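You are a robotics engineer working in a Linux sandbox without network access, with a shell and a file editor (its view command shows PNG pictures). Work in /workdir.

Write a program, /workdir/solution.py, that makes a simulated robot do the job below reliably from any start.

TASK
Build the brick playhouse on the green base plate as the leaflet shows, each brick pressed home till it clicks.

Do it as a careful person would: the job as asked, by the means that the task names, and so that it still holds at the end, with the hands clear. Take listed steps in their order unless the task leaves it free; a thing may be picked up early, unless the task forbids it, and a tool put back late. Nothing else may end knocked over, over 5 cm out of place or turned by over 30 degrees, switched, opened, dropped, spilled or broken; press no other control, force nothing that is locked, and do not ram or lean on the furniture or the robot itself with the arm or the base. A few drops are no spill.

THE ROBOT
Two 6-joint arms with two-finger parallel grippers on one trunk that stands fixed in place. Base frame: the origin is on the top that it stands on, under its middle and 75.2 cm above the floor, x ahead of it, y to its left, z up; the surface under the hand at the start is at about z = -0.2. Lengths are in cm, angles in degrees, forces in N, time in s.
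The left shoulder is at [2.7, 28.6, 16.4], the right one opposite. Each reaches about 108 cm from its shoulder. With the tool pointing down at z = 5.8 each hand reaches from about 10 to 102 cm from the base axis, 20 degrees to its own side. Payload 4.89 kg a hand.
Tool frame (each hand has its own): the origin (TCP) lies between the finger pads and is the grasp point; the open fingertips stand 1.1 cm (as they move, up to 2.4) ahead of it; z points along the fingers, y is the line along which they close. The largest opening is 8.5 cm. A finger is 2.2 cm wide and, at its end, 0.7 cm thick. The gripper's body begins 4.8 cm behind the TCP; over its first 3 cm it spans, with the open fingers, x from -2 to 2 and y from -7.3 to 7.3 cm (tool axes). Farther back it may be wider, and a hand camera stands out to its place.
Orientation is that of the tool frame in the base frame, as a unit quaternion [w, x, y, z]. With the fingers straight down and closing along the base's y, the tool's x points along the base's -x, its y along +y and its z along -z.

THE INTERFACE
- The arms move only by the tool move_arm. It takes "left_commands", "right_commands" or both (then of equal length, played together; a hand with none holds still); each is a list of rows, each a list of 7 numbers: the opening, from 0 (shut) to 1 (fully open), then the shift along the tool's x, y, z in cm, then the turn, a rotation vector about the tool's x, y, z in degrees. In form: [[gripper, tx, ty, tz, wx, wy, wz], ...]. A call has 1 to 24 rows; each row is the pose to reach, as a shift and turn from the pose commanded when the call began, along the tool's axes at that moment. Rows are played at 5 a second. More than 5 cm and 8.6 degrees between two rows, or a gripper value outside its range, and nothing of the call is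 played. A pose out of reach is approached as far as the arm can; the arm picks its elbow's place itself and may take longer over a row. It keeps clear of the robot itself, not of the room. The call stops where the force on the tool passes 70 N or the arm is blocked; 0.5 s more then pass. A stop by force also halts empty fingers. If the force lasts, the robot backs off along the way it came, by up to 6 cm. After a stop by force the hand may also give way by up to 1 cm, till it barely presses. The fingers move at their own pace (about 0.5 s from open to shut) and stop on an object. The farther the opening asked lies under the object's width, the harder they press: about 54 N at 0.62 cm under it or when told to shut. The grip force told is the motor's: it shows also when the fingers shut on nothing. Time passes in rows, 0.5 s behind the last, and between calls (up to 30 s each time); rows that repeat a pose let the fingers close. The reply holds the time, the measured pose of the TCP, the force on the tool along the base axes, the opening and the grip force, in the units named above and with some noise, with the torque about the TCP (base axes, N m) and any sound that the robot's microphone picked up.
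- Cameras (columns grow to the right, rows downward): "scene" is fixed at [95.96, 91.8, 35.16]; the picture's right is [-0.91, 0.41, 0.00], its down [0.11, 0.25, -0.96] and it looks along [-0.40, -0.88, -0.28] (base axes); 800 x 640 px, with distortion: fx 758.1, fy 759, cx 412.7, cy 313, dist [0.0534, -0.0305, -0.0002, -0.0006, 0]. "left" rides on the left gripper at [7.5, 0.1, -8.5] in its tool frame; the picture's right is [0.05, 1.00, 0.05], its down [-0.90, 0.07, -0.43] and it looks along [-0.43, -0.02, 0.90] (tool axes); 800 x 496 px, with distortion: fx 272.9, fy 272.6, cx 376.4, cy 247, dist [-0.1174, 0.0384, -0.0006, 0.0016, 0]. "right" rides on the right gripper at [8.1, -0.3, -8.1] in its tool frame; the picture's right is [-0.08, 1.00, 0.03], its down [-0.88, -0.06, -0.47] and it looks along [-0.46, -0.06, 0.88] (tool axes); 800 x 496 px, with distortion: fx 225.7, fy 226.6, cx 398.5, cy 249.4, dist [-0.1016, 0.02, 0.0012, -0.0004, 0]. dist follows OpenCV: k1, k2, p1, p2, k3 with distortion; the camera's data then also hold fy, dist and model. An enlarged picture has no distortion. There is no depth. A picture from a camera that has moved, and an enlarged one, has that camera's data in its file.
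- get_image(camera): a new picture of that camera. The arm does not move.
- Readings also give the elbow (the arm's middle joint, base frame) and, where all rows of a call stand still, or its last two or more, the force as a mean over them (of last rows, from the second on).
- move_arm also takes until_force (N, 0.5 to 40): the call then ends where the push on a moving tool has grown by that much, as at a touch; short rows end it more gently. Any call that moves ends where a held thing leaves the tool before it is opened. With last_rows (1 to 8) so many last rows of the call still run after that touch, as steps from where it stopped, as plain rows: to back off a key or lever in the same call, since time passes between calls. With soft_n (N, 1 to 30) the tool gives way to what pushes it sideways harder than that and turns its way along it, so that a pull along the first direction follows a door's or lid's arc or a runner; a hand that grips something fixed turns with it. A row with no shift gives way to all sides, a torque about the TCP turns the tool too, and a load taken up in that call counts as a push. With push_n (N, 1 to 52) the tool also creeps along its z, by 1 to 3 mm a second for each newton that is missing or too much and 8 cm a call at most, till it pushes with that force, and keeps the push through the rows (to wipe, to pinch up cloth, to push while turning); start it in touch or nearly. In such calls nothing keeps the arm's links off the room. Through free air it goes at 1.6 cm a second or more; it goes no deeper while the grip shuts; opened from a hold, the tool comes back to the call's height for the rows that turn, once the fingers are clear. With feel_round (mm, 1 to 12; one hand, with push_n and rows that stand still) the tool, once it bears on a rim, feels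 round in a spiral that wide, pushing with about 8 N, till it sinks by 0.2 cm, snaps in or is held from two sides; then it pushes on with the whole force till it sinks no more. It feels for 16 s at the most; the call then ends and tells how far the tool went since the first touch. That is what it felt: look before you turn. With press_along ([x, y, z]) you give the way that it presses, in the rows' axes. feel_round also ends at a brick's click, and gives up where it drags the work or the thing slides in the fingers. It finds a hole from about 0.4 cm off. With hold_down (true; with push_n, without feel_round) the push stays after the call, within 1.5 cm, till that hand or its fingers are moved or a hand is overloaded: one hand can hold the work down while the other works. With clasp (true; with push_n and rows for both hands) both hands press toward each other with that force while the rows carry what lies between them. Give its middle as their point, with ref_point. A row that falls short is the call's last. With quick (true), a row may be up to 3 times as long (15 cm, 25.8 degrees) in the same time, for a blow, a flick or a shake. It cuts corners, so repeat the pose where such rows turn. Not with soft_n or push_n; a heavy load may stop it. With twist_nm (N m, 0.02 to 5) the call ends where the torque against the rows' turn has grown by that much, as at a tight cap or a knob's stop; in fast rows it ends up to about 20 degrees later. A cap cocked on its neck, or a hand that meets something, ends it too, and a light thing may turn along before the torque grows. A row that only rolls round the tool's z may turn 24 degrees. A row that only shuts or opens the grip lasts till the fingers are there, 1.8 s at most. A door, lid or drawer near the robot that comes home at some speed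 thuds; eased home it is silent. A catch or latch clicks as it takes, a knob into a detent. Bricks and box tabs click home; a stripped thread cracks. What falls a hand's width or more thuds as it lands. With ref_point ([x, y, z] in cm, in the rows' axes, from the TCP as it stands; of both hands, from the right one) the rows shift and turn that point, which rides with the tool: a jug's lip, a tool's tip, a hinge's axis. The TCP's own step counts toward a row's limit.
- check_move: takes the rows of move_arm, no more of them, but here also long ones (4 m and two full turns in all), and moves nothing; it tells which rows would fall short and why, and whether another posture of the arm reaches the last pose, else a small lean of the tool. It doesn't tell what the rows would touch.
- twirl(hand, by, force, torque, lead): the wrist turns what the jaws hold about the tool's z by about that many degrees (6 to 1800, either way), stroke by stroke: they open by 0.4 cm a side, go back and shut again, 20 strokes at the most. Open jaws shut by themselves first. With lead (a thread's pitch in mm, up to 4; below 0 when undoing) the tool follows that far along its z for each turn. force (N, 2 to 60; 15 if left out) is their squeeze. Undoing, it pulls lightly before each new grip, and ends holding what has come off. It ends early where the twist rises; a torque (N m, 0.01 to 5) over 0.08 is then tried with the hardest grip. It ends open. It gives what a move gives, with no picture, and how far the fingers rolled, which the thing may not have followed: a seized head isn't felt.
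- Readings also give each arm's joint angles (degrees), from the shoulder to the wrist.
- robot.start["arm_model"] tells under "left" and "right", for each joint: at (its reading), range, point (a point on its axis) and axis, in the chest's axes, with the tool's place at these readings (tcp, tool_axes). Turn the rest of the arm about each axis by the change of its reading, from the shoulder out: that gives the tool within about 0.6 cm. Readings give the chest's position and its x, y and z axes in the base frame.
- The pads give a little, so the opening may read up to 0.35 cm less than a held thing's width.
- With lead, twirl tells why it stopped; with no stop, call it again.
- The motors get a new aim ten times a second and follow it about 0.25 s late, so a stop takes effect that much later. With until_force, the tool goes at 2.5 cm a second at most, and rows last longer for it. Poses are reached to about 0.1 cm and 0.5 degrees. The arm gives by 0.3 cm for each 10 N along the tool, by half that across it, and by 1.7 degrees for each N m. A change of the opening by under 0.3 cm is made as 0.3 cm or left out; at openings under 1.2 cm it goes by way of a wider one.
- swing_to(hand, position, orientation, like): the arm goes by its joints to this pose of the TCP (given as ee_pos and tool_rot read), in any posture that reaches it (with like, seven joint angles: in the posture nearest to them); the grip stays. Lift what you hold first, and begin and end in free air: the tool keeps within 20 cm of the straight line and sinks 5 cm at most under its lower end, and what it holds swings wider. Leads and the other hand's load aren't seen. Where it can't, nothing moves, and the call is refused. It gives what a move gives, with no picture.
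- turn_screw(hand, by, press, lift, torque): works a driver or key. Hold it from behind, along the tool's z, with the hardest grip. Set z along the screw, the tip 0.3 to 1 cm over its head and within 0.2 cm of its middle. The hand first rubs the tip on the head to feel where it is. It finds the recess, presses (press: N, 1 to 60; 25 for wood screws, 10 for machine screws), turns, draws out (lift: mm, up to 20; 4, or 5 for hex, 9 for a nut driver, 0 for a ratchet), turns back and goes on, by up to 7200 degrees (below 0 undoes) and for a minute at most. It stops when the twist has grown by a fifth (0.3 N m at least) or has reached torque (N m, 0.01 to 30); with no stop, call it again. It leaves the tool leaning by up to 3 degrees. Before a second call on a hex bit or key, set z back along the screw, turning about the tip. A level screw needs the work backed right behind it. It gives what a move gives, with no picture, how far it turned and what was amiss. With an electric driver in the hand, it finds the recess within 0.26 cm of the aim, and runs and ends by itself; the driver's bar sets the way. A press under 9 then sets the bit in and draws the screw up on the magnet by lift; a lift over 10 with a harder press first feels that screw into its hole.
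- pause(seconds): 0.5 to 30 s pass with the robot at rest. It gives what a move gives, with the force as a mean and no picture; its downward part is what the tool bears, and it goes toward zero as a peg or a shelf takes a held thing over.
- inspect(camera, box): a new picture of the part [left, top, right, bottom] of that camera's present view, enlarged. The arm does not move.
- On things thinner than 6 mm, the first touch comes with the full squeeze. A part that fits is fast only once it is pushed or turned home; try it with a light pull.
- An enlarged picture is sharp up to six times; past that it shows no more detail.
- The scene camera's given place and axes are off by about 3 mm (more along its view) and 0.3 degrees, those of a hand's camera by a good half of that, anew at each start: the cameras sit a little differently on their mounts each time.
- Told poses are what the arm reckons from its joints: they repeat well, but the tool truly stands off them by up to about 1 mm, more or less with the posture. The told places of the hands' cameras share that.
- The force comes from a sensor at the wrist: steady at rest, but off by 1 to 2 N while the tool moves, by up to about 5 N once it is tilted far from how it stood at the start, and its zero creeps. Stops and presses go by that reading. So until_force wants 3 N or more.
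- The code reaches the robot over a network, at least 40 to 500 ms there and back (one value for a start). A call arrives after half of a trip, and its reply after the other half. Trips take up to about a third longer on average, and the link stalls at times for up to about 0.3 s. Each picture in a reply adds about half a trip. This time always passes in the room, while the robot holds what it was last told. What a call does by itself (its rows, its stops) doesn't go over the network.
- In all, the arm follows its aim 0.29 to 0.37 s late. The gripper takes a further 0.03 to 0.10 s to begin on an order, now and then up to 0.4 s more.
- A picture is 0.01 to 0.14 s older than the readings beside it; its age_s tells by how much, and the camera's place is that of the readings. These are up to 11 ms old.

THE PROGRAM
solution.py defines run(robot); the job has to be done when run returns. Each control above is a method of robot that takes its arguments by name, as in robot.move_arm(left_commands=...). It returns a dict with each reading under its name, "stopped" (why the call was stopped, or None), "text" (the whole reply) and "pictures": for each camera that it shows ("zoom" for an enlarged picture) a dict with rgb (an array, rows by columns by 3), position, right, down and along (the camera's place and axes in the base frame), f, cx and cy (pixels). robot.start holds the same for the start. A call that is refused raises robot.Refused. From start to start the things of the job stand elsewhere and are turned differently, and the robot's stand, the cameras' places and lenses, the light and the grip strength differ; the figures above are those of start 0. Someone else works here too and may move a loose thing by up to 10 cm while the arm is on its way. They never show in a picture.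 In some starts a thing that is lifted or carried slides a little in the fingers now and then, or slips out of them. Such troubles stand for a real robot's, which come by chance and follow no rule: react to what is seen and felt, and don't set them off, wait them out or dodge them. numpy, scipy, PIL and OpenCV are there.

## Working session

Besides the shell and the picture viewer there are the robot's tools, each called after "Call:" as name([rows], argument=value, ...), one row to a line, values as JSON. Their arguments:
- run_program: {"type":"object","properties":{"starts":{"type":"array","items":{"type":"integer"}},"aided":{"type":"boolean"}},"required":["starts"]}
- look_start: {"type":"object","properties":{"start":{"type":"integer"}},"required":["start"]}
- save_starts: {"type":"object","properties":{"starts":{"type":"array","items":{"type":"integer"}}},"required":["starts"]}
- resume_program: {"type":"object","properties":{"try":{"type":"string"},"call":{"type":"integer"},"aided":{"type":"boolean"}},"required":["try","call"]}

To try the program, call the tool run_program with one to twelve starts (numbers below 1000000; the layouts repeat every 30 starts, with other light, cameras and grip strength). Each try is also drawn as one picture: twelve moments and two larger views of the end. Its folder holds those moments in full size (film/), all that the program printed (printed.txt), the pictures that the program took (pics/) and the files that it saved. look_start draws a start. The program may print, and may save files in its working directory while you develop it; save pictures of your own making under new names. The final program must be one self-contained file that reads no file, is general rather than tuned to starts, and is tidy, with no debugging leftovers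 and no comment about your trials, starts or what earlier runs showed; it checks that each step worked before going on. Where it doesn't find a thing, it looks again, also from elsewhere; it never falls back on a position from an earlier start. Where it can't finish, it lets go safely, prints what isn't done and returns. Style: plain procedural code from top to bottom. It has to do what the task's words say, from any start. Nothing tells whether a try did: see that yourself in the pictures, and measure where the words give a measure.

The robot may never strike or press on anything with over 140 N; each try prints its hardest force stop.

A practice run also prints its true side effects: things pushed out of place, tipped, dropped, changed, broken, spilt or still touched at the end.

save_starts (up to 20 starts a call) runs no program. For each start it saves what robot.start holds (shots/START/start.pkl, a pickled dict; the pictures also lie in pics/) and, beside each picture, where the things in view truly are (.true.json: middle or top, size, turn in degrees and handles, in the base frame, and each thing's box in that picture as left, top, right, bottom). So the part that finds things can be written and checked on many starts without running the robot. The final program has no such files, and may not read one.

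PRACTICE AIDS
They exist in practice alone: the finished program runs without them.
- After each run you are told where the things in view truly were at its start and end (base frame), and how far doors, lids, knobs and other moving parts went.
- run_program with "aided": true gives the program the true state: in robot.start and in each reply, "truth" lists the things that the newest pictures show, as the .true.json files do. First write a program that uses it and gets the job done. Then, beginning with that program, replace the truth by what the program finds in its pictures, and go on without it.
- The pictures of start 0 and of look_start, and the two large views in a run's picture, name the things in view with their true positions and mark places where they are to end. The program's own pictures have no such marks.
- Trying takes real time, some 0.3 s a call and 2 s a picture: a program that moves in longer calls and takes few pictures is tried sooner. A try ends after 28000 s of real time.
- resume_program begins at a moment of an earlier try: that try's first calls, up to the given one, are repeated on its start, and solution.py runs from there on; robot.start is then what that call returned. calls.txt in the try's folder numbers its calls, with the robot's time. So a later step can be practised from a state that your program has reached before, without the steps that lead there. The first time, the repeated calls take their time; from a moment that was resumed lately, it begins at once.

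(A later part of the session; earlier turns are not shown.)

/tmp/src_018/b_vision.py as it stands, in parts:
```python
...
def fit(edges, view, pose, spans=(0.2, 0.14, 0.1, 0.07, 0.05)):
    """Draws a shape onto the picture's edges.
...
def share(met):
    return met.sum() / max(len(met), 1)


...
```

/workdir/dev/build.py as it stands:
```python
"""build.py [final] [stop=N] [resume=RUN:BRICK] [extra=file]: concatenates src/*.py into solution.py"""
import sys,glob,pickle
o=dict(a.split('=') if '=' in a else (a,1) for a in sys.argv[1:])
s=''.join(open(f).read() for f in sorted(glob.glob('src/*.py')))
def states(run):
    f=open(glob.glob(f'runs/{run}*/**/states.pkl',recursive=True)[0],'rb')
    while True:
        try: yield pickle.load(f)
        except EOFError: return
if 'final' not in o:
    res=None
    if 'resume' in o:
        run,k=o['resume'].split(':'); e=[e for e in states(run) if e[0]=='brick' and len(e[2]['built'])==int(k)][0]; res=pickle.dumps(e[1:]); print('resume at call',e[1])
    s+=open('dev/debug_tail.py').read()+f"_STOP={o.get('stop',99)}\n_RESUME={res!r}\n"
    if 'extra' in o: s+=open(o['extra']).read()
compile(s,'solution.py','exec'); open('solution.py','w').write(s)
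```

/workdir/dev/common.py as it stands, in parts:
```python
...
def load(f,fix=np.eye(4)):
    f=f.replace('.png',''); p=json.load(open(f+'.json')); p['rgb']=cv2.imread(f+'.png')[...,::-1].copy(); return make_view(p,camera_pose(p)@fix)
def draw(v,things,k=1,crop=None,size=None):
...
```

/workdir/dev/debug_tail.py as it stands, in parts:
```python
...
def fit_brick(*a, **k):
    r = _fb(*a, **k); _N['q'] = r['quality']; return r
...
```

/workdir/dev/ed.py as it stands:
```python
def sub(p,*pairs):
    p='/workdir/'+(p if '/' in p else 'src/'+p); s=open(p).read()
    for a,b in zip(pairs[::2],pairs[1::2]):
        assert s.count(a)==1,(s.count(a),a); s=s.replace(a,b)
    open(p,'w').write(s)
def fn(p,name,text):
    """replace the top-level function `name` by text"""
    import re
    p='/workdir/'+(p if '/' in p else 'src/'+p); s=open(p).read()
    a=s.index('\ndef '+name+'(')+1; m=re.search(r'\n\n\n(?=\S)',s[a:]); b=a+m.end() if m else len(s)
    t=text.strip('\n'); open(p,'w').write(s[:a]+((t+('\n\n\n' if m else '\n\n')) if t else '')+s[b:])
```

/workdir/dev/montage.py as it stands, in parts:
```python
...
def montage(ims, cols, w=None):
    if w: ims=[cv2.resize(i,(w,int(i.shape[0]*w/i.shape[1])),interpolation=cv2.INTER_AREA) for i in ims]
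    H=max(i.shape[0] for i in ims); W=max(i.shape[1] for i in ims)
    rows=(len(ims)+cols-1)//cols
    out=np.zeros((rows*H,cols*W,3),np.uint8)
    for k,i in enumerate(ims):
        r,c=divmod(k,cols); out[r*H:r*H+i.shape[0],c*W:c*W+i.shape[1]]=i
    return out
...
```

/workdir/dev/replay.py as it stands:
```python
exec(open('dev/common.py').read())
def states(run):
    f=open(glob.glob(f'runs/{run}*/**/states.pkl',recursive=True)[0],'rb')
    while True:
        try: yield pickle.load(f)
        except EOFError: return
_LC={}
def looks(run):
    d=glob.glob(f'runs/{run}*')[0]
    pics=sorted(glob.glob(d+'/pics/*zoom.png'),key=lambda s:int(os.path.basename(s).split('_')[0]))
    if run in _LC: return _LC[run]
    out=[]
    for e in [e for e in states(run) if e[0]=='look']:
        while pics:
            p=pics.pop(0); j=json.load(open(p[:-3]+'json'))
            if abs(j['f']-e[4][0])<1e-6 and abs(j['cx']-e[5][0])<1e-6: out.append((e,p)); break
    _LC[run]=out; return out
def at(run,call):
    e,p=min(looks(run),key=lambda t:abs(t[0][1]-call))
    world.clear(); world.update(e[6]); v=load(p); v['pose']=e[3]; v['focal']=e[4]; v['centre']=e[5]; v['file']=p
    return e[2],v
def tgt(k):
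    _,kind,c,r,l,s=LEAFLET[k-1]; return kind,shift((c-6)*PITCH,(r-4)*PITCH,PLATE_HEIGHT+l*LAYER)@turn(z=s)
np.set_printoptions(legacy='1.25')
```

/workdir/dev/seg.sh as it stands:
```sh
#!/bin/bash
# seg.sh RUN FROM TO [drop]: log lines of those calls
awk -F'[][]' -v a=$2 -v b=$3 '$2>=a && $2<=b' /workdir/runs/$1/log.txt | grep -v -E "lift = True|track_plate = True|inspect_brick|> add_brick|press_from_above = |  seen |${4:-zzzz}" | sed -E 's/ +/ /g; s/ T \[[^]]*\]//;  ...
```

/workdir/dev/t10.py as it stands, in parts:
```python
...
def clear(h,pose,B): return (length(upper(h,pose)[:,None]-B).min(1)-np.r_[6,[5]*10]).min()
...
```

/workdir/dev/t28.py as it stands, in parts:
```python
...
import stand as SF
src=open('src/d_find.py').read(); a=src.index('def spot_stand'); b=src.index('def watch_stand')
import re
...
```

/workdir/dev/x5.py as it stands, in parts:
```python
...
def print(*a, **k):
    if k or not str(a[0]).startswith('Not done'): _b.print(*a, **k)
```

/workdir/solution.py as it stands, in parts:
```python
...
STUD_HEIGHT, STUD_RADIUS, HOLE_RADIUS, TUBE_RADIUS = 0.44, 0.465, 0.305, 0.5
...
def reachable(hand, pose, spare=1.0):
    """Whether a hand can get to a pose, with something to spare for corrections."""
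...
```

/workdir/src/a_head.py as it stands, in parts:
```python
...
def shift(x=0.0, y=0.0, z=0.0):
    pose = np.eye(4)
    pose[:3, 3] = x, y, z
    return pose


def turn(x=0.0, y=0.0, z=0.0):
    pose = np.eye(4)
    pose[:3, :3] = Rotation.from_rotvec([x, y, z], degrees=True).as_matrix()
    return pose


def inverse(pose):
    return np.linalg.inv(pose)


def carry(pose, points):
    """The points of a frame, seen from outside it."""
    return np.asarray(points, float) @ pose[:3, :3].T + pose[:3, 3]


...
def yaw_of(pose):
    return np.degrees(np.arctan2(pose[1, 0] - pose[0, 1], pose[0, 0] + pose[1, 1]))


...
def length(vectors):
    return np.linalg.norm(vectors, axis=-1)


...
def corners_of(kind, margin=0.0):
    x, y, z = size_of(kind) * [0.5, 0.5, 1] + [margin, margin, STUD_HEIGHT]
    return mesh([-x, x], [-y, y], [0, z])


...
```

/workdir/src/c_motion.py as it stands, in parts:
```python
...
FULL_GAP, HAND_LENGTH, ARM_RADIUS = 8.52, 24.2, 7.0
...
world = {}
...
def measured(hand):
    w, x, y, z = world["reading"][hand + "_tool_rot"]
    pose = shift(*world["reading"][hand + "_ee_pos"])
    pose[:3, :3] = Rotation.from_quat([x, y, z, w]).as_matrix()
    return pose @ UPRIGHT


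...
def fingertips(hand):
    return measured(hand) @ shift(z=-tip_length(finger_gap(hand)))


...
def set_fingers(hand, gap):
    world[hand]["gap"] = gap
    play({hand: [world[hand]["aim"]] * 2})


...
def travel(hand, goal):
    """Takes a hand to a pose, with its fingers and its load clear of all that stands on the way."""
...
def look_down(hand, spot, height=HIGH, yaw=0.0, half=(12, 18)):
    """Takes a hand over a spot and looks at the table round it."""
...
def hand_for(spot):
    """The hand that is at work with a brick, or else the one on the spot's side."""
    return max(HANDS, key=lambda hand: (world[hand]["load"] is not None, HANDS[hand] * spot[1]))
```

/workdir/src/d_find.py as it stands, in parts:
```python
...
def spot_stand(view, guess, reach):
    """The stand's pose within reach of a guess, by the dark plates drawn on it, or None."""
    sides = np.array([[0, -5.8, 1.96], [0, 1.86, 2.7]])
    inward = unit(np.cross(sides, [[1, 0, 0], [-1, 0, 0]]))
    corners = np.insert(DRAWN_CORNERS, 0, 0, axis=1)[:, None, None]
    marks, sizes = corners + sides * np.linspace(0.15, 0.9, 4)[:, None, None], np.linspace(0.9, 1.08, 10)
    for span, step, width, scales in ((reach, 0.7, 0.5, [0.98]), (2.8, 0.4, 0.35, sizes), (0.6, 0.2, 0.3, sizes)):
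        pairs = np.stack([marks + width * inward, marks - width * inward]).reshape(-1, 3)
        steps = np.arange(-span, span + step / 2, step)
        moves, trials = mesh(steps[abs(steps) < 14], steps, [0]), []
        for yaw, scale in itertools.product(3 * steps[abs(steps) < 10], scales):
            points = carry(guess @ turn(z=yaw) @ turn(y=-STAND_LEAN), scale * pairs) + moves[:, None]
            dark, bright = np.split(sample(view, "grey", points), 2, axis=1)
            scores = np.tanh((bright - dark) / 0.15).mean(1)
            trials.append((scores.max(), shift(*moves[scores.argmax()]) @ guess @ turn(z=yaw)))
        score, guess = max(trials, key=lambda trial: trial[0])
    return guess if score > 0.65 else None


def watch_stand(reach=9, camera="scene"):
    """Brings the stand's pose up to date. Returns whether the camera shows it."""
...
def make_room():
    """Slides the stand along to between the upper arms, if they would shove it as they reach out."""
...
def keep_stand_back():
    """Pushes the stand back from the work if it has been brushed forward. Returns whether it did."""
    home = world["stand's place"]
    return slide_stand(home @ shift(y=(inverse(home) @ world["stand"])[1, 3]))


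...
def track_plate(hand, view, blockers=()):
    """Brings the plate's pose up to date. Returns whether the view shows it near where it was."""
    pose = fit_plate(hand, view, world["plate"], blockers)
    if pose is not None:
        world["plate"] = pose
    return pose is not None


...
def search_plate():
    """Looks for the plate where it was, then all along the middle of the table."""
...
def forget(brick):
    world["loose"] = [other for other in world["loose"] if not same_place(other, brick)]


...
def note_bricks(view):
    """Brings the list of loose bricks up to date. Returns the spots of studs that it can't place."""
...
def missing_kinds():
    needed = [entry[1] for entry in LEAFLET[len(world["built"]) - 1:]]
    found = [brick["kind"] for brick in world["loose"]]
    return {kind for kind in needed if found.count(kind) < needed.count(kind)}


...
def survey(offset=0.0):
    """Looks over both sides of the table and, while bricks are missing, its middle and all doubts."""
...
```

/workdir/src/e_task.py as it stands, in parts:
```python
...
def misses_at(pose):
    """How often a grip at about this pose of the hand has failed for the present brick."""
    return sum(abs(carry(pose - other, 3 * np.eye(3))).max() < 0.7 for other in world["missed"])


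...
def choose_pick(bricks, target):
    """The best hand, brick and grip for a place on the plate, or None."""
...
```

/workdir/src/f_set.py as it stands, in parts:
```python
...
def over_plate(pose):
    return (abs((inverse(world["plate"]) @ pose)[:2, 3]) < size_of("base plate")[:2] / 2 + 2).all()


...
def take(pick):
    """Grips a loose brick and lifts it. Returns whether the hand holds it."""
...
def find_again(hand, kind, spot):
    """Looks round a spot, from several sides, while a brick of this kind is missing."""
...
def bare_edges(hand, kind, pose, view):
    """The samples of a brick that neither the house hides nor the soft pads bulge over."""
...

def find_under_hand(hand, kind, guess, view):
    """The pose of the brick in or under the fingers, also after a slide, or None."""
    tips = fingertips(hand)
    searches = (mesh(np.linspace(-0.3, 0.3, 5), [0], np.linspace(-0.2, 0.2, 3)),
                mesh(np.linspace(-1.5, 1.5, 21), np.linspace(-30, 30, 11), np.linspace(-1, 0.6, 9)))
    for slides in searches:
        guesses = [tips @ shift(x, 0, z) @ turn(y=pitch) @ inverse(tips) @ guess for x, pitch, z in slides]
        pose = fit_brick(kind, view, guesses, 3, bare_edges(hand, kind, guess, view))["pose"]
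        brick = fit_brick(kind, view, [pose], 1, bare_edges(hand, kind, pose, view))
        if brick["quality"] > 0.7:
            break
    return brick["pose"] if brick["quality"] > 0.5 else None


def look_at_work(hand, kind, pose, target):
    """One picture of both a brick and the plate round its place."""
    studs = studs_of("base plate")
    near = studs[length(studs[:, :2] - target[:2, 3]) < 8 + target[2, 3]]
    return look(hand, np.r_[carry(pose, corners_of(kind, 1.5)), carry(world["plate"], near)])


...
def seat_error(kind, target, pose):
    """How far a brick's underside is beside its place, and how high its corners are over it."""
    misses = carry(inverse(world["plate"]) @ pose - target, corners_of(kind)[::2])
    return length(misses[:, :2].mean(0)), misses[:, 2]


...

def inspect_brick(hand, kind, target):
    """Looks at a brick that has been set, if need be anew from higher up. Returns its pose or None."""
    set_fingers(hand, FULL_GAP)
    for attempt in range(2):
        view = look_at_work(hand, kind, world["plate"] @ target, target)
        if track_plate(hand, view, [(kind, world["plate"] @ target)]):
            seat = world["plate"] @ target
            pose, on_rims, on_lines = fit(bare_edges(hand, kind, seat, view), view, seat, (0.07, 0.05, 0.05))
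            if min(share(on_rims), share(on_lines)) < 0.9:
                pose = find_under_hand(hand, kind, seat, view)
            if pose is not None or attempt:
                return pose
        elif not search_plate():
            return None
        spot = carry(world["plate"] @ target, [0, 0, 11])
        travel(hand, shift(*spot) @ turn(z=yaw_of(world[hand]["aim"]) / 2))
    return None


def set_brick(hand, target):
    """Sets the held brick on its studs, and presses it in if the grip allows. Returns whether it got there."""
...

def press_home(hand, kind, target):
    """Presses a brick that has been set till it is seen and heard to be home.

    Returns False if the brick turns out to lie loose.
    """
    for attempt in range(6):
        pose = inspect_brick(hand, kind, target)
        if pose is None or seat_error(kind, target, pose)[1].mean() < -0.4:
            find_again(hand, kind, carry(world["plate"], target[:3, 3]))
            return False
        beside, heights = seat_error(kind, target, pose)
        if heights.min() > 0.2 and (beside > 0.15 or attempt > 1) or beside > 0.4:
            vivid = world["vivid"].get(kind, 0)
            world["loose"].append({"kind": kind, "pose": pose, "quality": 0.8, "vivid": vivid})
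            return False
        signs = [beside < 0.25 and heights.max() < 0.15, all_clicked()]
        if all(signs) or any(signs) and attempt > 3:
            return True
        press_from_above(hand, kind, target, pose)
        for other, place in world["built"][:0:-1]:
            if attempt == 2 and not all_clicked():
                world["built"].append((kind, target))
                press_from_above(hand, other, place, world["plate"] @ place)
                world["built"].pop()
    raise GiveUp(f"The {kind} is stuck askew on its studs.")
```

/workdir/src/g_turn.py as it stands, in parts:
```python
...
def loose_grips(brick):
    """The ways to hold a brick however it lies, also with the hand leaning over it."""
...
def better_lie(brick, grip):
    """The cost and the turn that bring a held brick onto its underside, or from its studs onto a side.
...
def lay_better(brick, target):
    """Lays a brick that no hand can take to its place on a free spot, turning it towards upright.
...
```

```bash
cd /workdir && W=130 bash dev/seg.sh 031_start2033 286 332 "pick\(|find_under" | cut -c1-130; echo ...; W=130 bash dev/seg.sh 031_start2033 74 85 "pick\(|find_under"; grep -E "heard" runs/031_start2033/log.txt | sed -E 's/ +/ /g' | sed -E 's/^(\[[0-9]+\]).* F (\[[^]]*\]).*heard/\1 \2/' | tr '\n' ';'
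```

```text
[287] track_plate = False [48.46 4.95 -0.92]y-137.3t[-0.1 -0. ] 
[288] move l 5 [52.61 12.71 3.11]y132.5t[ 3. -0.2] F [-0.6, 0.3, -0.2] gap 3.16
[288] lift = False 
[290] take = False 
[293] watch_stand True [29.2 0.9 0. ]y-6.0t[0. 0.]
[297] move l 4 [54.17 10.98 3.12]y132.6t[ 2.8 -0.5] F [-0.3, -0.1, 0.2] gap 4.12
[297] reach_round = True 
[300] track_plate = False [48.46 4.95 -0.92]y-137.3t[-0.1 -0. ] 
[301] move l 5 [54.21 11. 3.15]y132.6t[ 3.1 -0.4] F [-0.2, 0.0, -0.4] gap 3.16
[301] lift = False 
[303] take = False 
[311] move l 4 [53.53 11.85 3.9 ]y-47.1t[-2.8 0.1] F [-0.5, -0.1, 0.5] gap 3.16 row 17 
[312] reach_round = True 
[313] move l [53.49 11.87 4.17]y-47.2t[-2.6 -0. ] F [-0.9, 0.0, 5.1] gap 2.52
[316] take = True 
[316] seat_error = (0.359, [1.2 1.08 1.12 1. ]) 
[317] move l 5 [53.24 11.4 4.38]y-47.0t[-1.3 -0.5] F [-0.6, 0.2, 0.9] gap 2.52
[318] seat_error = (0.023, [ 0.14 -0. 0.14 -0. ]) 
[322] seat_error = (0.026, [ 0.12 -0.01 0.12 -0.01]) 
[322] > press_from_above (left, brown 2x4, [-8. -1.6 0.64]y90.0t[0. 0.], [53.1 11.34 -0.19]y-47.0t[-2.3 0. ])
[324] move l 5 [52.85 11.13 4.65]y-47.1t[ 0.2 -0.2] F [-0.5, -0.2, 0.9] gap 0.0 row 15 
[325] move l [52.85 11.13 4.65]y-47.1t[ 0.2 -0.3] F [-0.2, -0.9, 7.1] gap 0.0
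[326] move l [52.85 11.13 4.64]y-47.1t[ 0.2 -0.3] F [-2.2, -0.1, 14.5] gap 0.0
[327] move l [52.86 11.13 4.64]y-47.0t[ 0.2 -0.4] F [-1.6, -1.1, 20.8] gap 0.0
[328] move l [52.91 11.11 4.53]y-47.0t[ 0.2 -0.5] F [-2.7, -0.6, 25.3] gap 0.0 heard: click
[329] press = True 
[332] seat_error = (0.032, [-0.04 0.01 -0.03 0.02]) 
[332] add_brick = True 
[332] === brick 3 t 579.5 real 702
...
[74] move l 5 [54.31 6. 3.4 ]y42.6t[0. 0.1] F [-0.6, 0.1, 3.2] gap 3.16
[75] seat_error = (0.046, [0.33 0.33 0.31 0.31]) 
[75] seat_error = (0.004, [0.39 0.39 0.37 0.37]) 
[76] move l [54.29 6.01 3.38]y42.6t[-0.1 0. ] F [-0.8, -0.3, 9.2] gap 3.16
[77] move l [54.3 6.01 3.37]y42.6t[-0.1 0. ] F [-2.4, 0.4, 16.5] gap 3.16
[78] move l [54.32 6.01 3.35]y42.6t[-0.3 -0. ] F [-0.9, -1.2, 20.2] gap 3.16
[79] move l [54.3 6.01 3.33]y42.6t[-0.3 -0. ] F [-3.0, 0.0, 27.3] gap 3.16
[80] move l [54.29 6.02 3.29]y42.6t[-0.5 -0. ] F [-2.4, -0.8, 33.4] gap 3.16
[81] move l [54.29 6.03 2.99]y42.6t[-0.4 -0.2] F [-0.9, 1.3, 33.1] gap 3.16 heard: click
[82] press = True 
[81] [-0.9, 1.3, 33.1]: click;[328] [-2.7, -0.6, 25.3]: click;[376] [0.0, 0.6, 41.6]: click;[397] [1.3, -1.5, 9.2]: click;[438] [-2.0, 0.8, 31.6]: click;[464] [-2.1, -0.6, 39.2]: click;[490] [-0.6, 0.4, 21.0]: click;[517] [-0.4, -1.3, 28.2]: click;[544] [1.0, 2.2, 32.4]: click;[586] [2.8, 0.5, 39.5]: click;[612] [2.6, -0.1, 31.2]: click;[639] [2.4, -0.7, 31.4]: click;[664] [3.4, -0.5, 30.3]: click;[700] [-0.7, 1.8, 38.2]: click;[770] [-1.8, -1.0, 40.1]: click;[792] [-0.7, 2.8, 19.7]: click;[818] [1.3, 1.3, 20.4]: click;[866] [-0.7, 2.7, 35.7]: click;[894] [1.3, 1.0, 25.5]: click;
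```

```bash
cd /workdir && cat > dev/t33.py <<'E'
exec(open('dev/replay.py').read())
ims=[]
for call in (115,132,136):
    hand,v=at('031_start2033',call); kind,target=tgt(2)
    print(track_plate(hand,v,[(kind,world['plate']@target)]))
    g=world['plate']@target
    pose=find_under_hand(hand,kind,g,v)
    ims.append(draw(v,[{'kind':kind,'pose':pose}] if pose is not None else [],crop=carry(g,corners_of(kind,1)),size=400))
cv2.imwrite('dev/m1.png',montage(ims,3))
E
python3 dev/t33.py; cat runs/03[01]_*/log.txt runs/02[027]_*/log.txt | grep -B1 "inspect_brick = " | grep -o "find_under_hand = *\(q[0-9.]*\|None\)" | sed 's/.*= *//' | cut -c1-4 | sort | uniq -c | tr '\n' ';'; echo; cat runs/03[01]_*/log.txt runs/02[027]_*/log.txt | grep -o "find_under_hand = *\(q[0-9.]*\|None\)" | sed 's/.*= *//' | cut -c1-4 | sort | uniq -c | tr '\n' ';'
```

```text
True
True
True
      1 q0.6;      7 q0.8;    518 q0.9;    292 q1.0;
      2 q0.6;     46 q0.7;    150 q0.8;   2436 q0.9;    349 q1.0;
```

View /workdir/dev/m1.png

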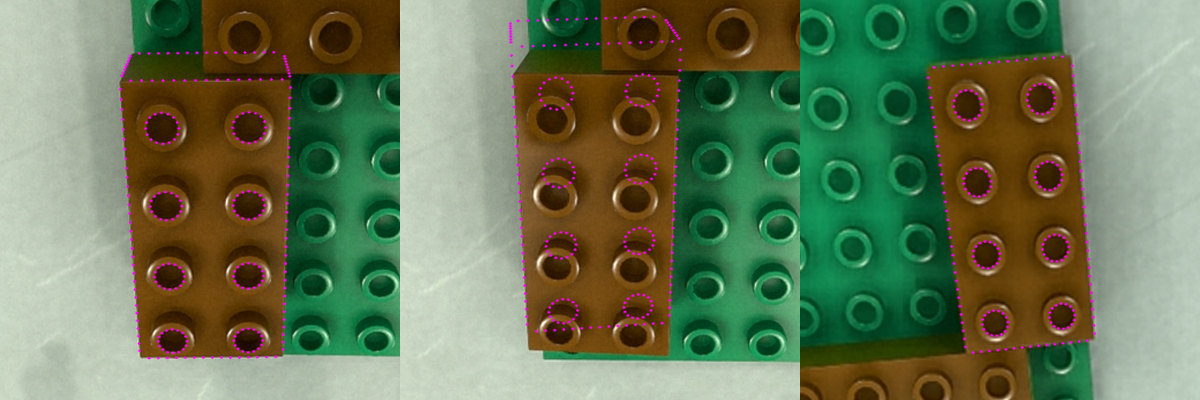

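```bash
cd /workdir && python3 - <<'E'
exec(open('dev/ed.py').read())
fn('src/f_set.py','find_under_hand','''def find_under_hand(hand, kind, guess, view, least=0.5):
    """The pose of the brick in or under the fingers, also after a slide, or None."""
    tips = fingertips(hand)
    searches = ((np.linspace(-0.3, 0.3, 5), [-0.15, 0, 0.15], [-0.2, 0, 0.2], [0]),
                (np.linspace(-1.5, 1.5, 21), [0], np.linspace(-1, 0.6, 9), np.linspace(-30, 30, 11)))
    for slides in searches:
        guesses = [tips @ shift(x, y, z) @ turn(y=pitch) @ inverse(tips) @ guess
                   for x, y, z, pitch in itertools.product(*slides)]
        pose = fit_brick(kind, view, guesses, 3, bare_edges(hand, kind, guess, view))["pose"]
        brick = fit_brick(kind, view, [pose], 1, bare_edges(hand, kind, pose, view))
        if brick["quality"] > 0.7:
            break
    return brick["pose"] if brick["quality"] > least else None
''')
fn('src/f_set.py','inspect_brick','''def inspect_brick(hand, kind, target):
    """Looks at a brick that has been set, if need be anew from higher up. Returns its pose or None."""
    set_fingers(hand, FULL_GAP)
    for attempt in range(3):
        spot, aim = carry(world["plate"] @ target, [0, 0, 11 + attempt]), world[hand]["aim"]
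        if attempt or length(aim[:3, 3] - spot) > 7:
            travel(hand, shift(*spot) @ turn(z=yaw_of(aim) / 2))
        view = look_at_work(hand, kind, world["plate"] @ target, target)
        if track_plate(hand, view, [(kind, world["plate"] @ target)]):
            seat = world["plate"] @ target
            pose, on_rims, on_lines = fit(bare_edges(hand, kind, seat, view), view, seat, (0.07, 0.05, 0.05))
            if min(share(on_rims), share(on_lines)) < 0.9:
                pose = find_under_hand(hand, kind, seat, view, 0.7)
            if pose is not None:
                return pose
        elif not search_plate():
            break
    return None
''')
sub('src/f_set.py','''def press_home(hand''','''def is_half_in(brick, target):
    """Whether a brick that was taken for loose is at its place and has begun to take in the studs."""
    beside, heights = seat_error(brick["kind"], target, brick["pose"])
    return beside < 0.3 and -0.3 < heights.min() < 0.2 and heights.max() < 0.7


def press_home(hand''')
fn('src/h_job.py','add_brick','''def look_closer(pick, target):
    """Looks at a chosen brick from near by. Returns the pick as it then stands, or None."""
    hand, kind, spot = pick["hand"], pick["brick"]["kind"], pick["brick"]["pose"][:3, 3]
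    yaw = yaw_of(pick["brick"]["pose"] @ turn(z=pick["spin"]) @ pick["tips"])
    note_bricks(look_down(hand, spot + carry(turn(z=yaw), [2, 0, 0]), 20 + spot[2] / 2, yaw, (10, 11)))
    watch_stand()
    near = [brick for brick in world["loose"] if length(brick["pose"][:3, 3] - spot) < 3]
    pick = choose_pick([brick for brick in near if brick["kind"] == kind], target)
    if pick is None:
        find_again(hand, kind, spot)
    return pick


def add_brick(kind, target):
    """Fetches one brick and presses it home. Returns whether it sits."""
    world["clicks"], world["missed"], surveys = len(world["built"]) - 1, [], [3.0, -3.0]
    make_room()
    for attempt in range(24):
        if kind in missing_kinds() and len(surveys) > 1:
            survey(surveys.pop())
        bricks = [brick for brick in world["loose"] if brick["kind"] == kind]
        bricks = [brick for brick in bricks if over_plate(brick["pose"])] or bricks
        pick = choose_pick(bricks, target)
        if bricks and is_half_in(bricks[0], target) and (attempt % 2 or pick is None):
            forget(bricks[0])
            if press_home(hand_for(bricks[0]["pose"][:3, 3]), kind, target):
                return True
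        elif pick:
            pick = look_closer(pick, target)
            if pick and take(pick) and set_brick(pick["hand"], target):
                if press_home(pick["hand"], kind, target):
                    return True
        elif not (keep_stand_back() or any(lay_better(brick, target) for brick in bricks)):
            if not surveys:
                break
            survey(surveys.pop())
    return False
''')
E
python3 dev/t33.py; cat > dev/t34.py <<'E'
exec(open('dev/replay.py').read())
import re
old={}; s=open('dev/keep/src_031/f_set.py').read(); exec(s[s.index('def find_under_hand'):s.index('def look_at_work')].replace('find_under_hand','old_find'))
hand,v=at('031_start2033',132); kind,target=tgt(2); track_plate(hand,v,[(kind,world['plate']@target)]); print(seat_error(kind,target,find_under_hand(hand,kind,world['plate']@target,v,0.7)))
D=[]
for d in sorted(glob.glob('runs/031_*'))[int(sys.argv[1])::4]:
    run=d[5:]
    for l in open(d+'/log.txt'):
        if 'find_under_hand = ' in l and 'gap8' not in l:
            call=int(l[1:l.index(']')]); hand,v=at(run,call); ld=world[hand]['load']
            if ld is None: continue
            g=measured(hand)@ld['held']; a,b=old_find(hand,ld['kind'],g,v),find_under_hand(hand,ld['kind'],g,v)
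            D.append(9 if a is None or b is None else length(carry(a-b,corners_of(ld['kind']))).max())
            if D[-1]>0.06: print(run,call,ld['kind'],round(D[-1],2),[round(fit_brick(ld['kind'],v,[p],1,bare_edges(hand,ld['kind'],p,v))['quality'],2) for p in (a,b)])
    _LC.clear()
print(len(D),np.percentile(D,[50,90,99,100]))
E
(python3 dev/t34.py 0 & python3 dev/t34.py 1; wait)
```

```text
True
True
True
(0.026845960807561676, array([ 0.15, -0.03,  0.12, -0.06]))
135 [0. 0. 0. 0.]
(0.026845960807561676, array([ 0.15, -0.03,  0.12, -0.06]))
143 [0. 0. 0. 0.]
```

```bash
cd /workdir && python3 - <<'E'
exec(open('dev/ed.py').read())
sub('src/h_job.py',' and (attempt % 2 or pick is None):',':','for attempt in range(24):','for _ in range(24):')
E
W=170 bash dev/seg.sh 031_start2033 704 745 "find_under|seat_error|loose " | cut -c1-170 | head -30; grep -n "SHORT" dev/sum.py | cut -c1-300; sed -n 40,95p dev/debug_tail.py | cut -c1-170
```

```text
[704] add_brick = True 
[704] === brick 15 t 1185.2 real 1499
[704] None 
[706] > lay_better (roof slope [ 36.89 -36.93 -0.16]y3.8t[ -0.2 -17.3] q0.98 v33, [-2.4 -2.4 6.4]y90.0t[0. 0.])
[711] pick 
[711] plan_lay = [ 60. -45. -0.95]y-0.0t[-0. -0.] 
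[715] move r 4 [ 35.57 -35.66 4.29]y91.2t[-16.9 17.7] F [0.2, 0.7, -0.8] gap 5.71 right hand out of reach, approached as far as the arm can: row 9 (row 9: the arm would m
[715] reach_round = False 
[716] take = False 
[716] > find_again (right, roof slope, [ 36.89 -36.93 -0.16])
[718] find_again = None 
[718] lay_better = True 
[718] None 
[720] > lay_better (roof slope [ 36.93 -36.89 -0.18]y4.0t[ 1.1 -17.1] q0.96 v28, [-2.4 -2.4 6.4]y90.0t[0. 0.])
[725] pick 
[725] plan_lay = [63. -4. -0.95]y180.0t[-0. -0.] 
[729] move r 4 [ 36.1 -36.13 2.6 ]y-90.1t[ 17.6 -23.8] F [0.3, 1.2, -1.6] gap 5.71
[729] reach_round = True 
[732] take = True 
[732] > lay_down (right, [63. -4. -0.95]y180.0t[-0. -0.])
[735] move r 4 [63.03 -4.97 1.91]y90.0t[ 0. -26.3] F [-0.8, -1.6, 3.4] gap 4.76
[736] move r 4 [63.03 -5.03 1.9 ]y89.9t[ 0. -26.5] F [-0.5, -0.4, 0.7] gap 4.76 row 3 (
[738] > find_again (right, roof slope, [63.03 -5.03 1.9 ])
[740] find_again = None 
[740] lay_down = None 
[740] lay_better = True 
[740] pick(right roof slope [63.01 -4.19 -1.02]y179.9t[0.9 0.8] q0.94 v48 tips[-0.8 1.6 2.04]y180.0t[0. 0.] w0.9 gap1.5 c4.0) 
[743] pick(right roof slope [63.01 -4.18 -1.06]y179.9t[0.5 0.7] q0.95 v48 tips[-0.8 1.6 2.04]y180.0t[0. 0.] w0.9 gap1.5 c4.0) 
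8:        for pat,name in (('heard:[^\n]*pop','POP'),('heard:[^\n]*thud','THUD'),('left the tool','SLIP'),('> press_from_above','top'),('press = False','noclick'),('take = False','TAKEFAIL'),('> lay_down','LAY'),('> find_again','find'),('track_plate = False','NOPLATE'),('survey =','survey'),('calibr
            if not r or length((world['stand'] - _N.get('st', 0))[:3, 3]) > 0.7: _log(n, r, _f(world['stand'])); _N['st'] = world['stand']
            return r
        if n == 'seat_error':
            if _N.get('se') == _f(r): return r
            _N['se'] = _f(r)
        _log(n, '=', _f(r) if n != 'find_under_hand' or r is None else '', _f(world['plate']) if n in ('track_plate', 'calibrate') else '', _f(world[a[0]]['camera error']
        if n == 'track_down':
            for b in world['loose']:
                if b['kind'] == a[1]: _log('  loose', _f(b))
        if n == 'survey':
            _log('missing', missing_kinds())
            for b in world['loose']: _log('  seen', _f(b))
        return r
    globals()[n] = w
for _n in 'calibrate find_plate survey choose_pick take find_under_hand track_plate seat_error press inspect_brick reach_round lift plan_lay watch_stand'.split(): _wrap(_
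for _n in 'add_brick press_from_above lay_down find_again lay_better put_stand_back push_stand track_down'.split(): _wrap(_n, True)
_fb = fit_brick
def fit_brick(*a, **k):
    r = _fb(*a, **k); _N['q'] = r['quality']; return r
def _state(): return {k: ({a: (dict(b, rgb=np.zeros((496, 800, 0)), light=None, grey=None) if a == 'lens' else b) for a, b in v.items()} if k in HANDS else {a: b for a, b
_S = open('states.pkl', 'wb')
_lk = look
def look(hand, points):
    v = _lk(hand, points); _pk.dump(('look', _N['calls'], hand, v['pose'], v['focal'], v['centre'], _state()), _S); _S.flush(); return v
_ab = add_brick
def add_brick(*a):
    _pk.dump(('brick', _N['calls'], _state()), _S); _S.flush(); _log('=== brick', len(world['built']), 't', world['reading']['time'], 'real %.0f' % (_tm.time() - _N['t0']
    if len(world['built']) > _STOP: return False
    return _ab(*a)
_run = run
def run(robot):
    _N['t0'] = _tm.time(); robot = _Robot(robot)
    if _RESUME:
        _N['calls'], st = _pk.loads(_RESUME)
        globals()['set_up'] = lambda r: world.update(st, robot=r); globals()['prepare'] = lambda: True
    try: _run(robot)
    except Exception: _log(_tb.format_exc()); print(_tb.format_exc()[-700:])
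    print('built', len(world['built']) - 1, 'real %.0f' % (_tm.time() - _N['t0']))
    if world['plate'] is not None:
        p = robot.get_image(camera='scene')['pictures']['scene']; u = project(make_view(p, camera_pose(p)), carry(world['plate'], mesh([-11, 11], [-8, 8], [0, 11])))
        robot.inspect(camera='scene', box=[int(x) for x in np.r_[np.maximum(u.min(0), 0), np.minimum(u.max(0), [800, 640])]])
```

```bash
cd /workdir && python3 - <<'E'
exec(open('dev/ed.py').read())
sub('src/h_job.py','''    near = [brick for brick in world["loose"] if length(brick["pose"][:3, 3] - spot) < 3]
    pick = choose_pick([brick for brick in near if brick["kind"] == kind], target)
''','''    near = [brick for brick in world["loose"]
            if brick["kind"] == kind and length(brick["pose"][:3, 3] - spot) < 3]
    pick = choose_pick([brick for brick in near if not is_half_in(brick, target)], target)
''')
E
cat > dev/x6.py <<'E'
_ib = inspect_brick; _seen = set(); _lw = look_at_work; _bl = [0]; _pr = press
def inspect_brick(hand, kind, target):
    k = len(world['built']); first = k not in _seen; _seen.add(k)
    if first and k == 4: _bl[0] = 2
    r = _ib(hand, kind, target)
    if first and k == 2: return r @ shift(0.7)
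    if first and k in (3, 5): return None
    return r
def look_at_work(*a):
    v = _lw(*a)
    if _bl[0]:
        _bl[0] -= 1
        for n in ('light', 'grey'): v[n] = cv2.GaussianBlur(v[n], (0, 0), 15)
    return v
def press(hand, most, wary=False):
    return _pr(hand, 22 if len(world['built']) == 5 and 5 not in _seen else most, wary)
E
python3 dev/build.py stop=5 resume=031_start2033:2 extra=dev/x6.py
```

```text
resume at call 86
```

Call:
resume_program(try="031_start2033", call=86)

```text
start 2033: the program ran to its end; ended at 529 s after 182 calls; force stops 0; side effects: none; picture: runs/032_start2033/film.png
truly, at the start (base frame, cm): green base plate middle [48.5, 5.2, -0.3], turned 43.0 degrees; brown two-by-four brick middle [54.5, 51.6, 1.1], turned -49.0 degrees; brown two-by-four brick middle [56.0, 30.7, 1.1], turned 164.0 degrees; brown two-by-four brick middle [55.8, -36.8, 1.1], turned 152.0 degrees; white one-by-two window frame middle [69.7, -20.0, 1.3], turned -59.0 degrees; yellow two-by-four brick middle [37.1, -30.3, 1.1], turned 74.0 degrees; yellow two-by-four brick middle [49.7, -24.8, 1.1], turned 110.0 degrees; yellow two-by-two brick middle [63.1, 29.0, 1.1], turned 154.0 degrees; yellow two-by-two brick middle [64.2, -11.2, 1.1], turned 156.0 degrees; yellow two-by-four brick middle [64.9, 41.1, 1.1], turned 94.0 degrees; yellow two-by-four brick middle [41.4, -19.4, 1.1], turned 90.0 degrees; yellow two-by-six brick middle [60.5, -27.8, 1.1], turned -64.0 degrees; red three-by-three sloped brick middle [47.1, 43.3, 1.1], turned -143.0 degrees; red three-by-three sloped brick middle [42.4, 50.5, 1.1], turned 82.0 degrees; red three-by-three sloped brick middle [36.6, -37.0, 1.0], turned -86.0 degrees; red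 three-by-three sloped brick middle [46.6, 29.3, 1.1], turned 173.0 degrees
truly, at the end (base frame, cm): green base plate middle [48.6, 5.1, -0.3], turned 43.0 degrees; brown two-by-four brick middle [54.3, 6.0, 0.9], turned 43.0 degrees; brown two-by-four brick middle [48.7, 7.3, 1.0], turned 133.0 degrees; brown two-by-four brick middle [53.4, 11.7, 0.9], turned -47.0 degrees; white one-by-two window frame middle [54.8, 5.4, 3.8], turned -137.0 degrees; yellow two-by-four brick middle [37.1, -30.3, 1.1], turned 74.0 degrees; yellow two-by-four brick middle [44.1, -28.7, 1.1], turned 113.0 degrees; yellow two-by-two brick middle [63.1, 29.0, 1.1], turned 154.0 degrees; yellow two-by-two brick middle [64.2, -11.2, 1.1], turned 156.0 degrees; yellow two-by-four brick middle [55.6, 9.4, 2.9], turned 133.0 degrees; yellow two-by-four brick middle [41.4, -19.4, 1.1], turned 90.0 degrees; yellow two-by-six brick middle [60.5, -27.8, 1.1], turned -64.0 degrees; red three-by-three sloped brick middle [47.1, 43.3, 1.1], turned -143.0 degrees; red three-by-three sloped brick middle [42.4, 50.5, 1.1], turned 82.0 degrees; red three-by-three sloped brick middle [36.6, -37.0, 1.0], turned -86.0 degrees; red three-by-three sloped brick middle [46.6, 29.3, 1.1], turned 173.0 degrees
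No yellow 2x4 could be found, fetched and set.
Not done: the yellow 2x4 of step 4.
Not done: the yellow 2x2 of step 4.
Not done: the yellow 2x2 of step 4.
Not done: the yellow 2x4 of step 5.
Not done: the yellow 2x4 of step 5.
Not done: the yellow 2x6 of step 6.
Not done: the roof slope of step 7.
Not done: the roof slope of step 7.
Not done: the roof slope of step 8.
Not done: the roof slope of step 8.
Not done: the grey 2x2 of step 8.
Not done: the blue 2x2 of step 9.
Not done: the blue 2x2 of step 9.
Not done: the light blue 2x6 of step 10.
built 5 real 441
```

```bash
cd /workdir && grep -E "=== brick|heard|take =|lift =|> press_from|> find_again|inspect_brick|find_plate|track_plate = False|add_brick =" runs/032_start2033/log.txt | sed -E 's/ +/ /g; s/move.*heard/heard/' | cut -c1-70
```

```text
[86] === brick 2 t 147.7 real 0
[96] lift = True 
[97] take = True 
[115] inspect_brick = [53.31 11.67 -0.21]y-47.3t[1. 0.5] 
[119] > find_again (left, brown 2x4, [53.78 11.16 -0.21])
[126] inspect_brick = [53.37 11.72 -0.16]y-47.3t[ 1. -0.1] 
[126] > press_from_above (left, brown 2x4, [-8. -1.6 0.64]y90.0t[0. 0.
[137] heard: click
[141] inspect_brick = [53.38 11.71 -0.27]y-47.2t[0.3 0.1] 
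[141] add_brick = True 
[141] === brick 3 t 259.0 real 132
[150] lift = True 
[151] take = True 
[162] heard: click
[167] inspect_brick = [48.66 7.4 -0.24]y-47.4t[ 0. -0.] 
[167] > find_again (left, brown 2x4, [48.64 7.41 -0.24])
[174] inspect_brick = [48.64 7.38 -0.28]y-47.4t[-0.3 -0.1] 
[174] add_brick = True 
[174] === brick 4 t 330.5 real 225
[184] lift = True 
[185] take = True 
[192] heard: click
[197] track_plate = False [48.48 5.07 -0.94]y-137.3t[ 0. -0.] 
[200] find_plate = True 
[203] track_plate = False [48.46 5.14 -0.88]y-137.3t[ 0.1 -0.1] 
[206] find_plate = True 
[209] inspect_brick = [54.75 5.4 1.53]y-137.0t[-0.1 0.1] 
[209] add_brick = True 
[209] === brick 5 t 396.6 real 287
[214] take = False 
[224] lift = True 
[225] take = True 
[238] inspect_brick = [55.49 9.35 1.95]y-47.3t[-0.5 0.3] 
[238] > find_again (left, yellow 2x4, [55.46 9.34 1.7 ])
[245] inspect_brick = [55.51 9.35 1.91]y-47.0t[-0.8 0.5] 
[245] > press_from_above (left, yellow 2x4, [-8. 1.6 2.56]y90.0t[0. 0.
[254] heard: click
[258] inspect_brick = [55.59 9.39 1.65]y-47.0t[-0.1 -0.2] 
[258] add_brick = True 
[258] === brick 6 t 506.8 real 424
```

```bash
cd /workdir && python3 dev/build.py final && python3 - <<'E'
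import ast,re
s=open('solution.py').read(); t=ast.parse(s)
names=[n.name for n in t.body if isinstance(n,(ast.FunctionDef,ast.ClassDef))]
for n in t.body:
    if isinstance(n,ast.Assign): names+=[x.id for x in ast.walk(n.targets[0]) if isinstance(x,ast.Name)]
    if isinstance(n,(ast.Import,ast.ImportFrom)): names+=[a.asname or a.name for a in n.names]
used={x.id for x in ast.walk(t) if isinstance(x,ast.Name) and isinstance(x.ctx,ast.Load)}
print('unused',[n for n in names if n not in used],'dups',[n for n in set(names) if names.count(n)>1])
import builtins
for f in t.body:
    if isinstance(f,ast.FunctionDef):
        st={x.id for x in ast.walk(f) if isinstance(x,ast.Name) and isinstance(x.ctx,ast.Store)}|{a.arg for a in ast.walk(f) if isinstance(a,ast.arg)}|{g.name for g in ast.walk(f) if isinstance(g,ast.FunctionDef) and g is not f}
        ld={x.id for x in ast.walk(f) if isinstance(x,ast.Name) and isinstance(x.ctx,ast.Load)}
        if st-ld-{'_'}: print(f.name,'unused',st-ld-{'_'})
        u=ld-st-set(names)-set(dir(builtins))
        if u: print(f.name,'UNDEFINED',u)
for i,l in enumerate(s.splitlines(),1):
    if len(l)>112: print(i,l)
print(len(s.splitlines()), re.findall(r'open\(|pickle|truth|debug|trial\w*|start \d+',s))
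E
```

```text
unused ['run'] dups []
run UNDEFINED {'reason'}
753     for span, step, width, scales in ((reach, 0.7, 0.5, [0.98]), (2.8, 0.4, 0.35, sizes), (0.6, 0.2, 0.3, sizes)):
1169         ways += [(shift(x, studs[:, 1].mean(), height + 0.12), np.ptp(studs[:, 1]) + 2 * STUD_RADIUS, 3 + abs(x))
1214                 if room > (0.03 if grip["by studs"] else 0.12) and reachable(hand, pose) and misses_at(pose) < 2:
1610         ups, tipping = (ups, 68) if kind == "roof slope" else ([(0, 1, 0), (0, -1, 0), (1, 0, 0), (-1, 0, 0)], 9)
1780 ['trials', 'trials', 'trials', 'trial', 'trial']
```

```bash
cd /workdir && python3 - <<'E'
exec(open('dev/ed.py').read())
sub('src/d_find.py','''    for span, step, width, scales in ((reach, 0.7, 0.5, [0.98]), (2.8, 0.4, 0.35, sizes), (0.6, 0.2, 0.3, sizes)):
''','''    stages = (reach, 0.7, 0.5, [0.98]), (2.8, 0.4, 0.35, sizes), (0.6, 0.2, 0.3, sizes)
    for span, step, width, scales in stages:
''','moves, trials = mesh','moves, matches = mesh','trials.append(','matches.append(','max(trials, key=lambda trial: trial[0])','max(matches, key=lambda match: match[0])')
sub('src/e_task.py','''        ways += [(shift(x, studs[:, 1].mean(), height + 0.12), np.ptp(studs[:, 1]) + 2 * STUD_RADIUS, 3 + abs(x))
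''','''        over_studs = np.ptp(studs[:, 1]) + 2 * STUD_RADIUS
        ways += [(shift(x, studs[:, 1].mean(), height + 0.12), over_studs, 3 + abs(x))
''','''                if room > (0.03 if grip["by studs"] else 0.12) and reachable(hand, pose) and misses_at(pose) < 2:
''','''                fits = room > (0.03 if grip["by studs"] else 0.12)
                if fits and reachable(hand, pose) and misses_at(pose) < 2:
''')
sub('src/g_turn.py','''        ups, tipping = (ups, 68) if kind == "roof slope" else ([(0, 1, 0), (0, -1, 0), (1, 0, 0), (-1, 0, 0)], 9)
''','''        sides = [(0, 1, 0), (0, -1, 0), (1, 0, 0), (-1, 0, 0)]
        ups, tipping = (ups, 68) if kind == "roof slope" else (sides, 9)
''')
E
python3 dev/build.py final && rm -rf dev/keep/src_033 && cp -r src dev/keep/src_033 && cp solution.py dev/keep/final_033.py && python3 - <<'E'
exec(open('dev/replay.py').read())
hand,v=at('031_start2033',703); kind,target=tgt(16)
print(choose_pick([b for b in world['loose'] if b['kind']==kind],target)['cost'])
b={'kind':'grey 2x2','pose':shift(50,20,2)@turn(x=180)}; print(min(better_lie(b,g)[0] for g in loose_grips(b)))
print(spot_stand(load('shots/49/pics/000_scene.png'),shift(30),22)[:3,3])
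E
tail -5 solution.py; md5sum solution.py
```

```text
-0.6379613280324873
1.066666670579899
[33.3 10.3  0. ]
    except (GiveUp, robot.Refused) as reason:
        print(reason)
    for step, kind, *_ in LEAFLET[len(world["built"]) - 1:]:
        print(f"Not done: the {kind} of step {step}.")
    tidy_up()
fba1678eb07336c1111781cfffa00e8b  solution.py
```

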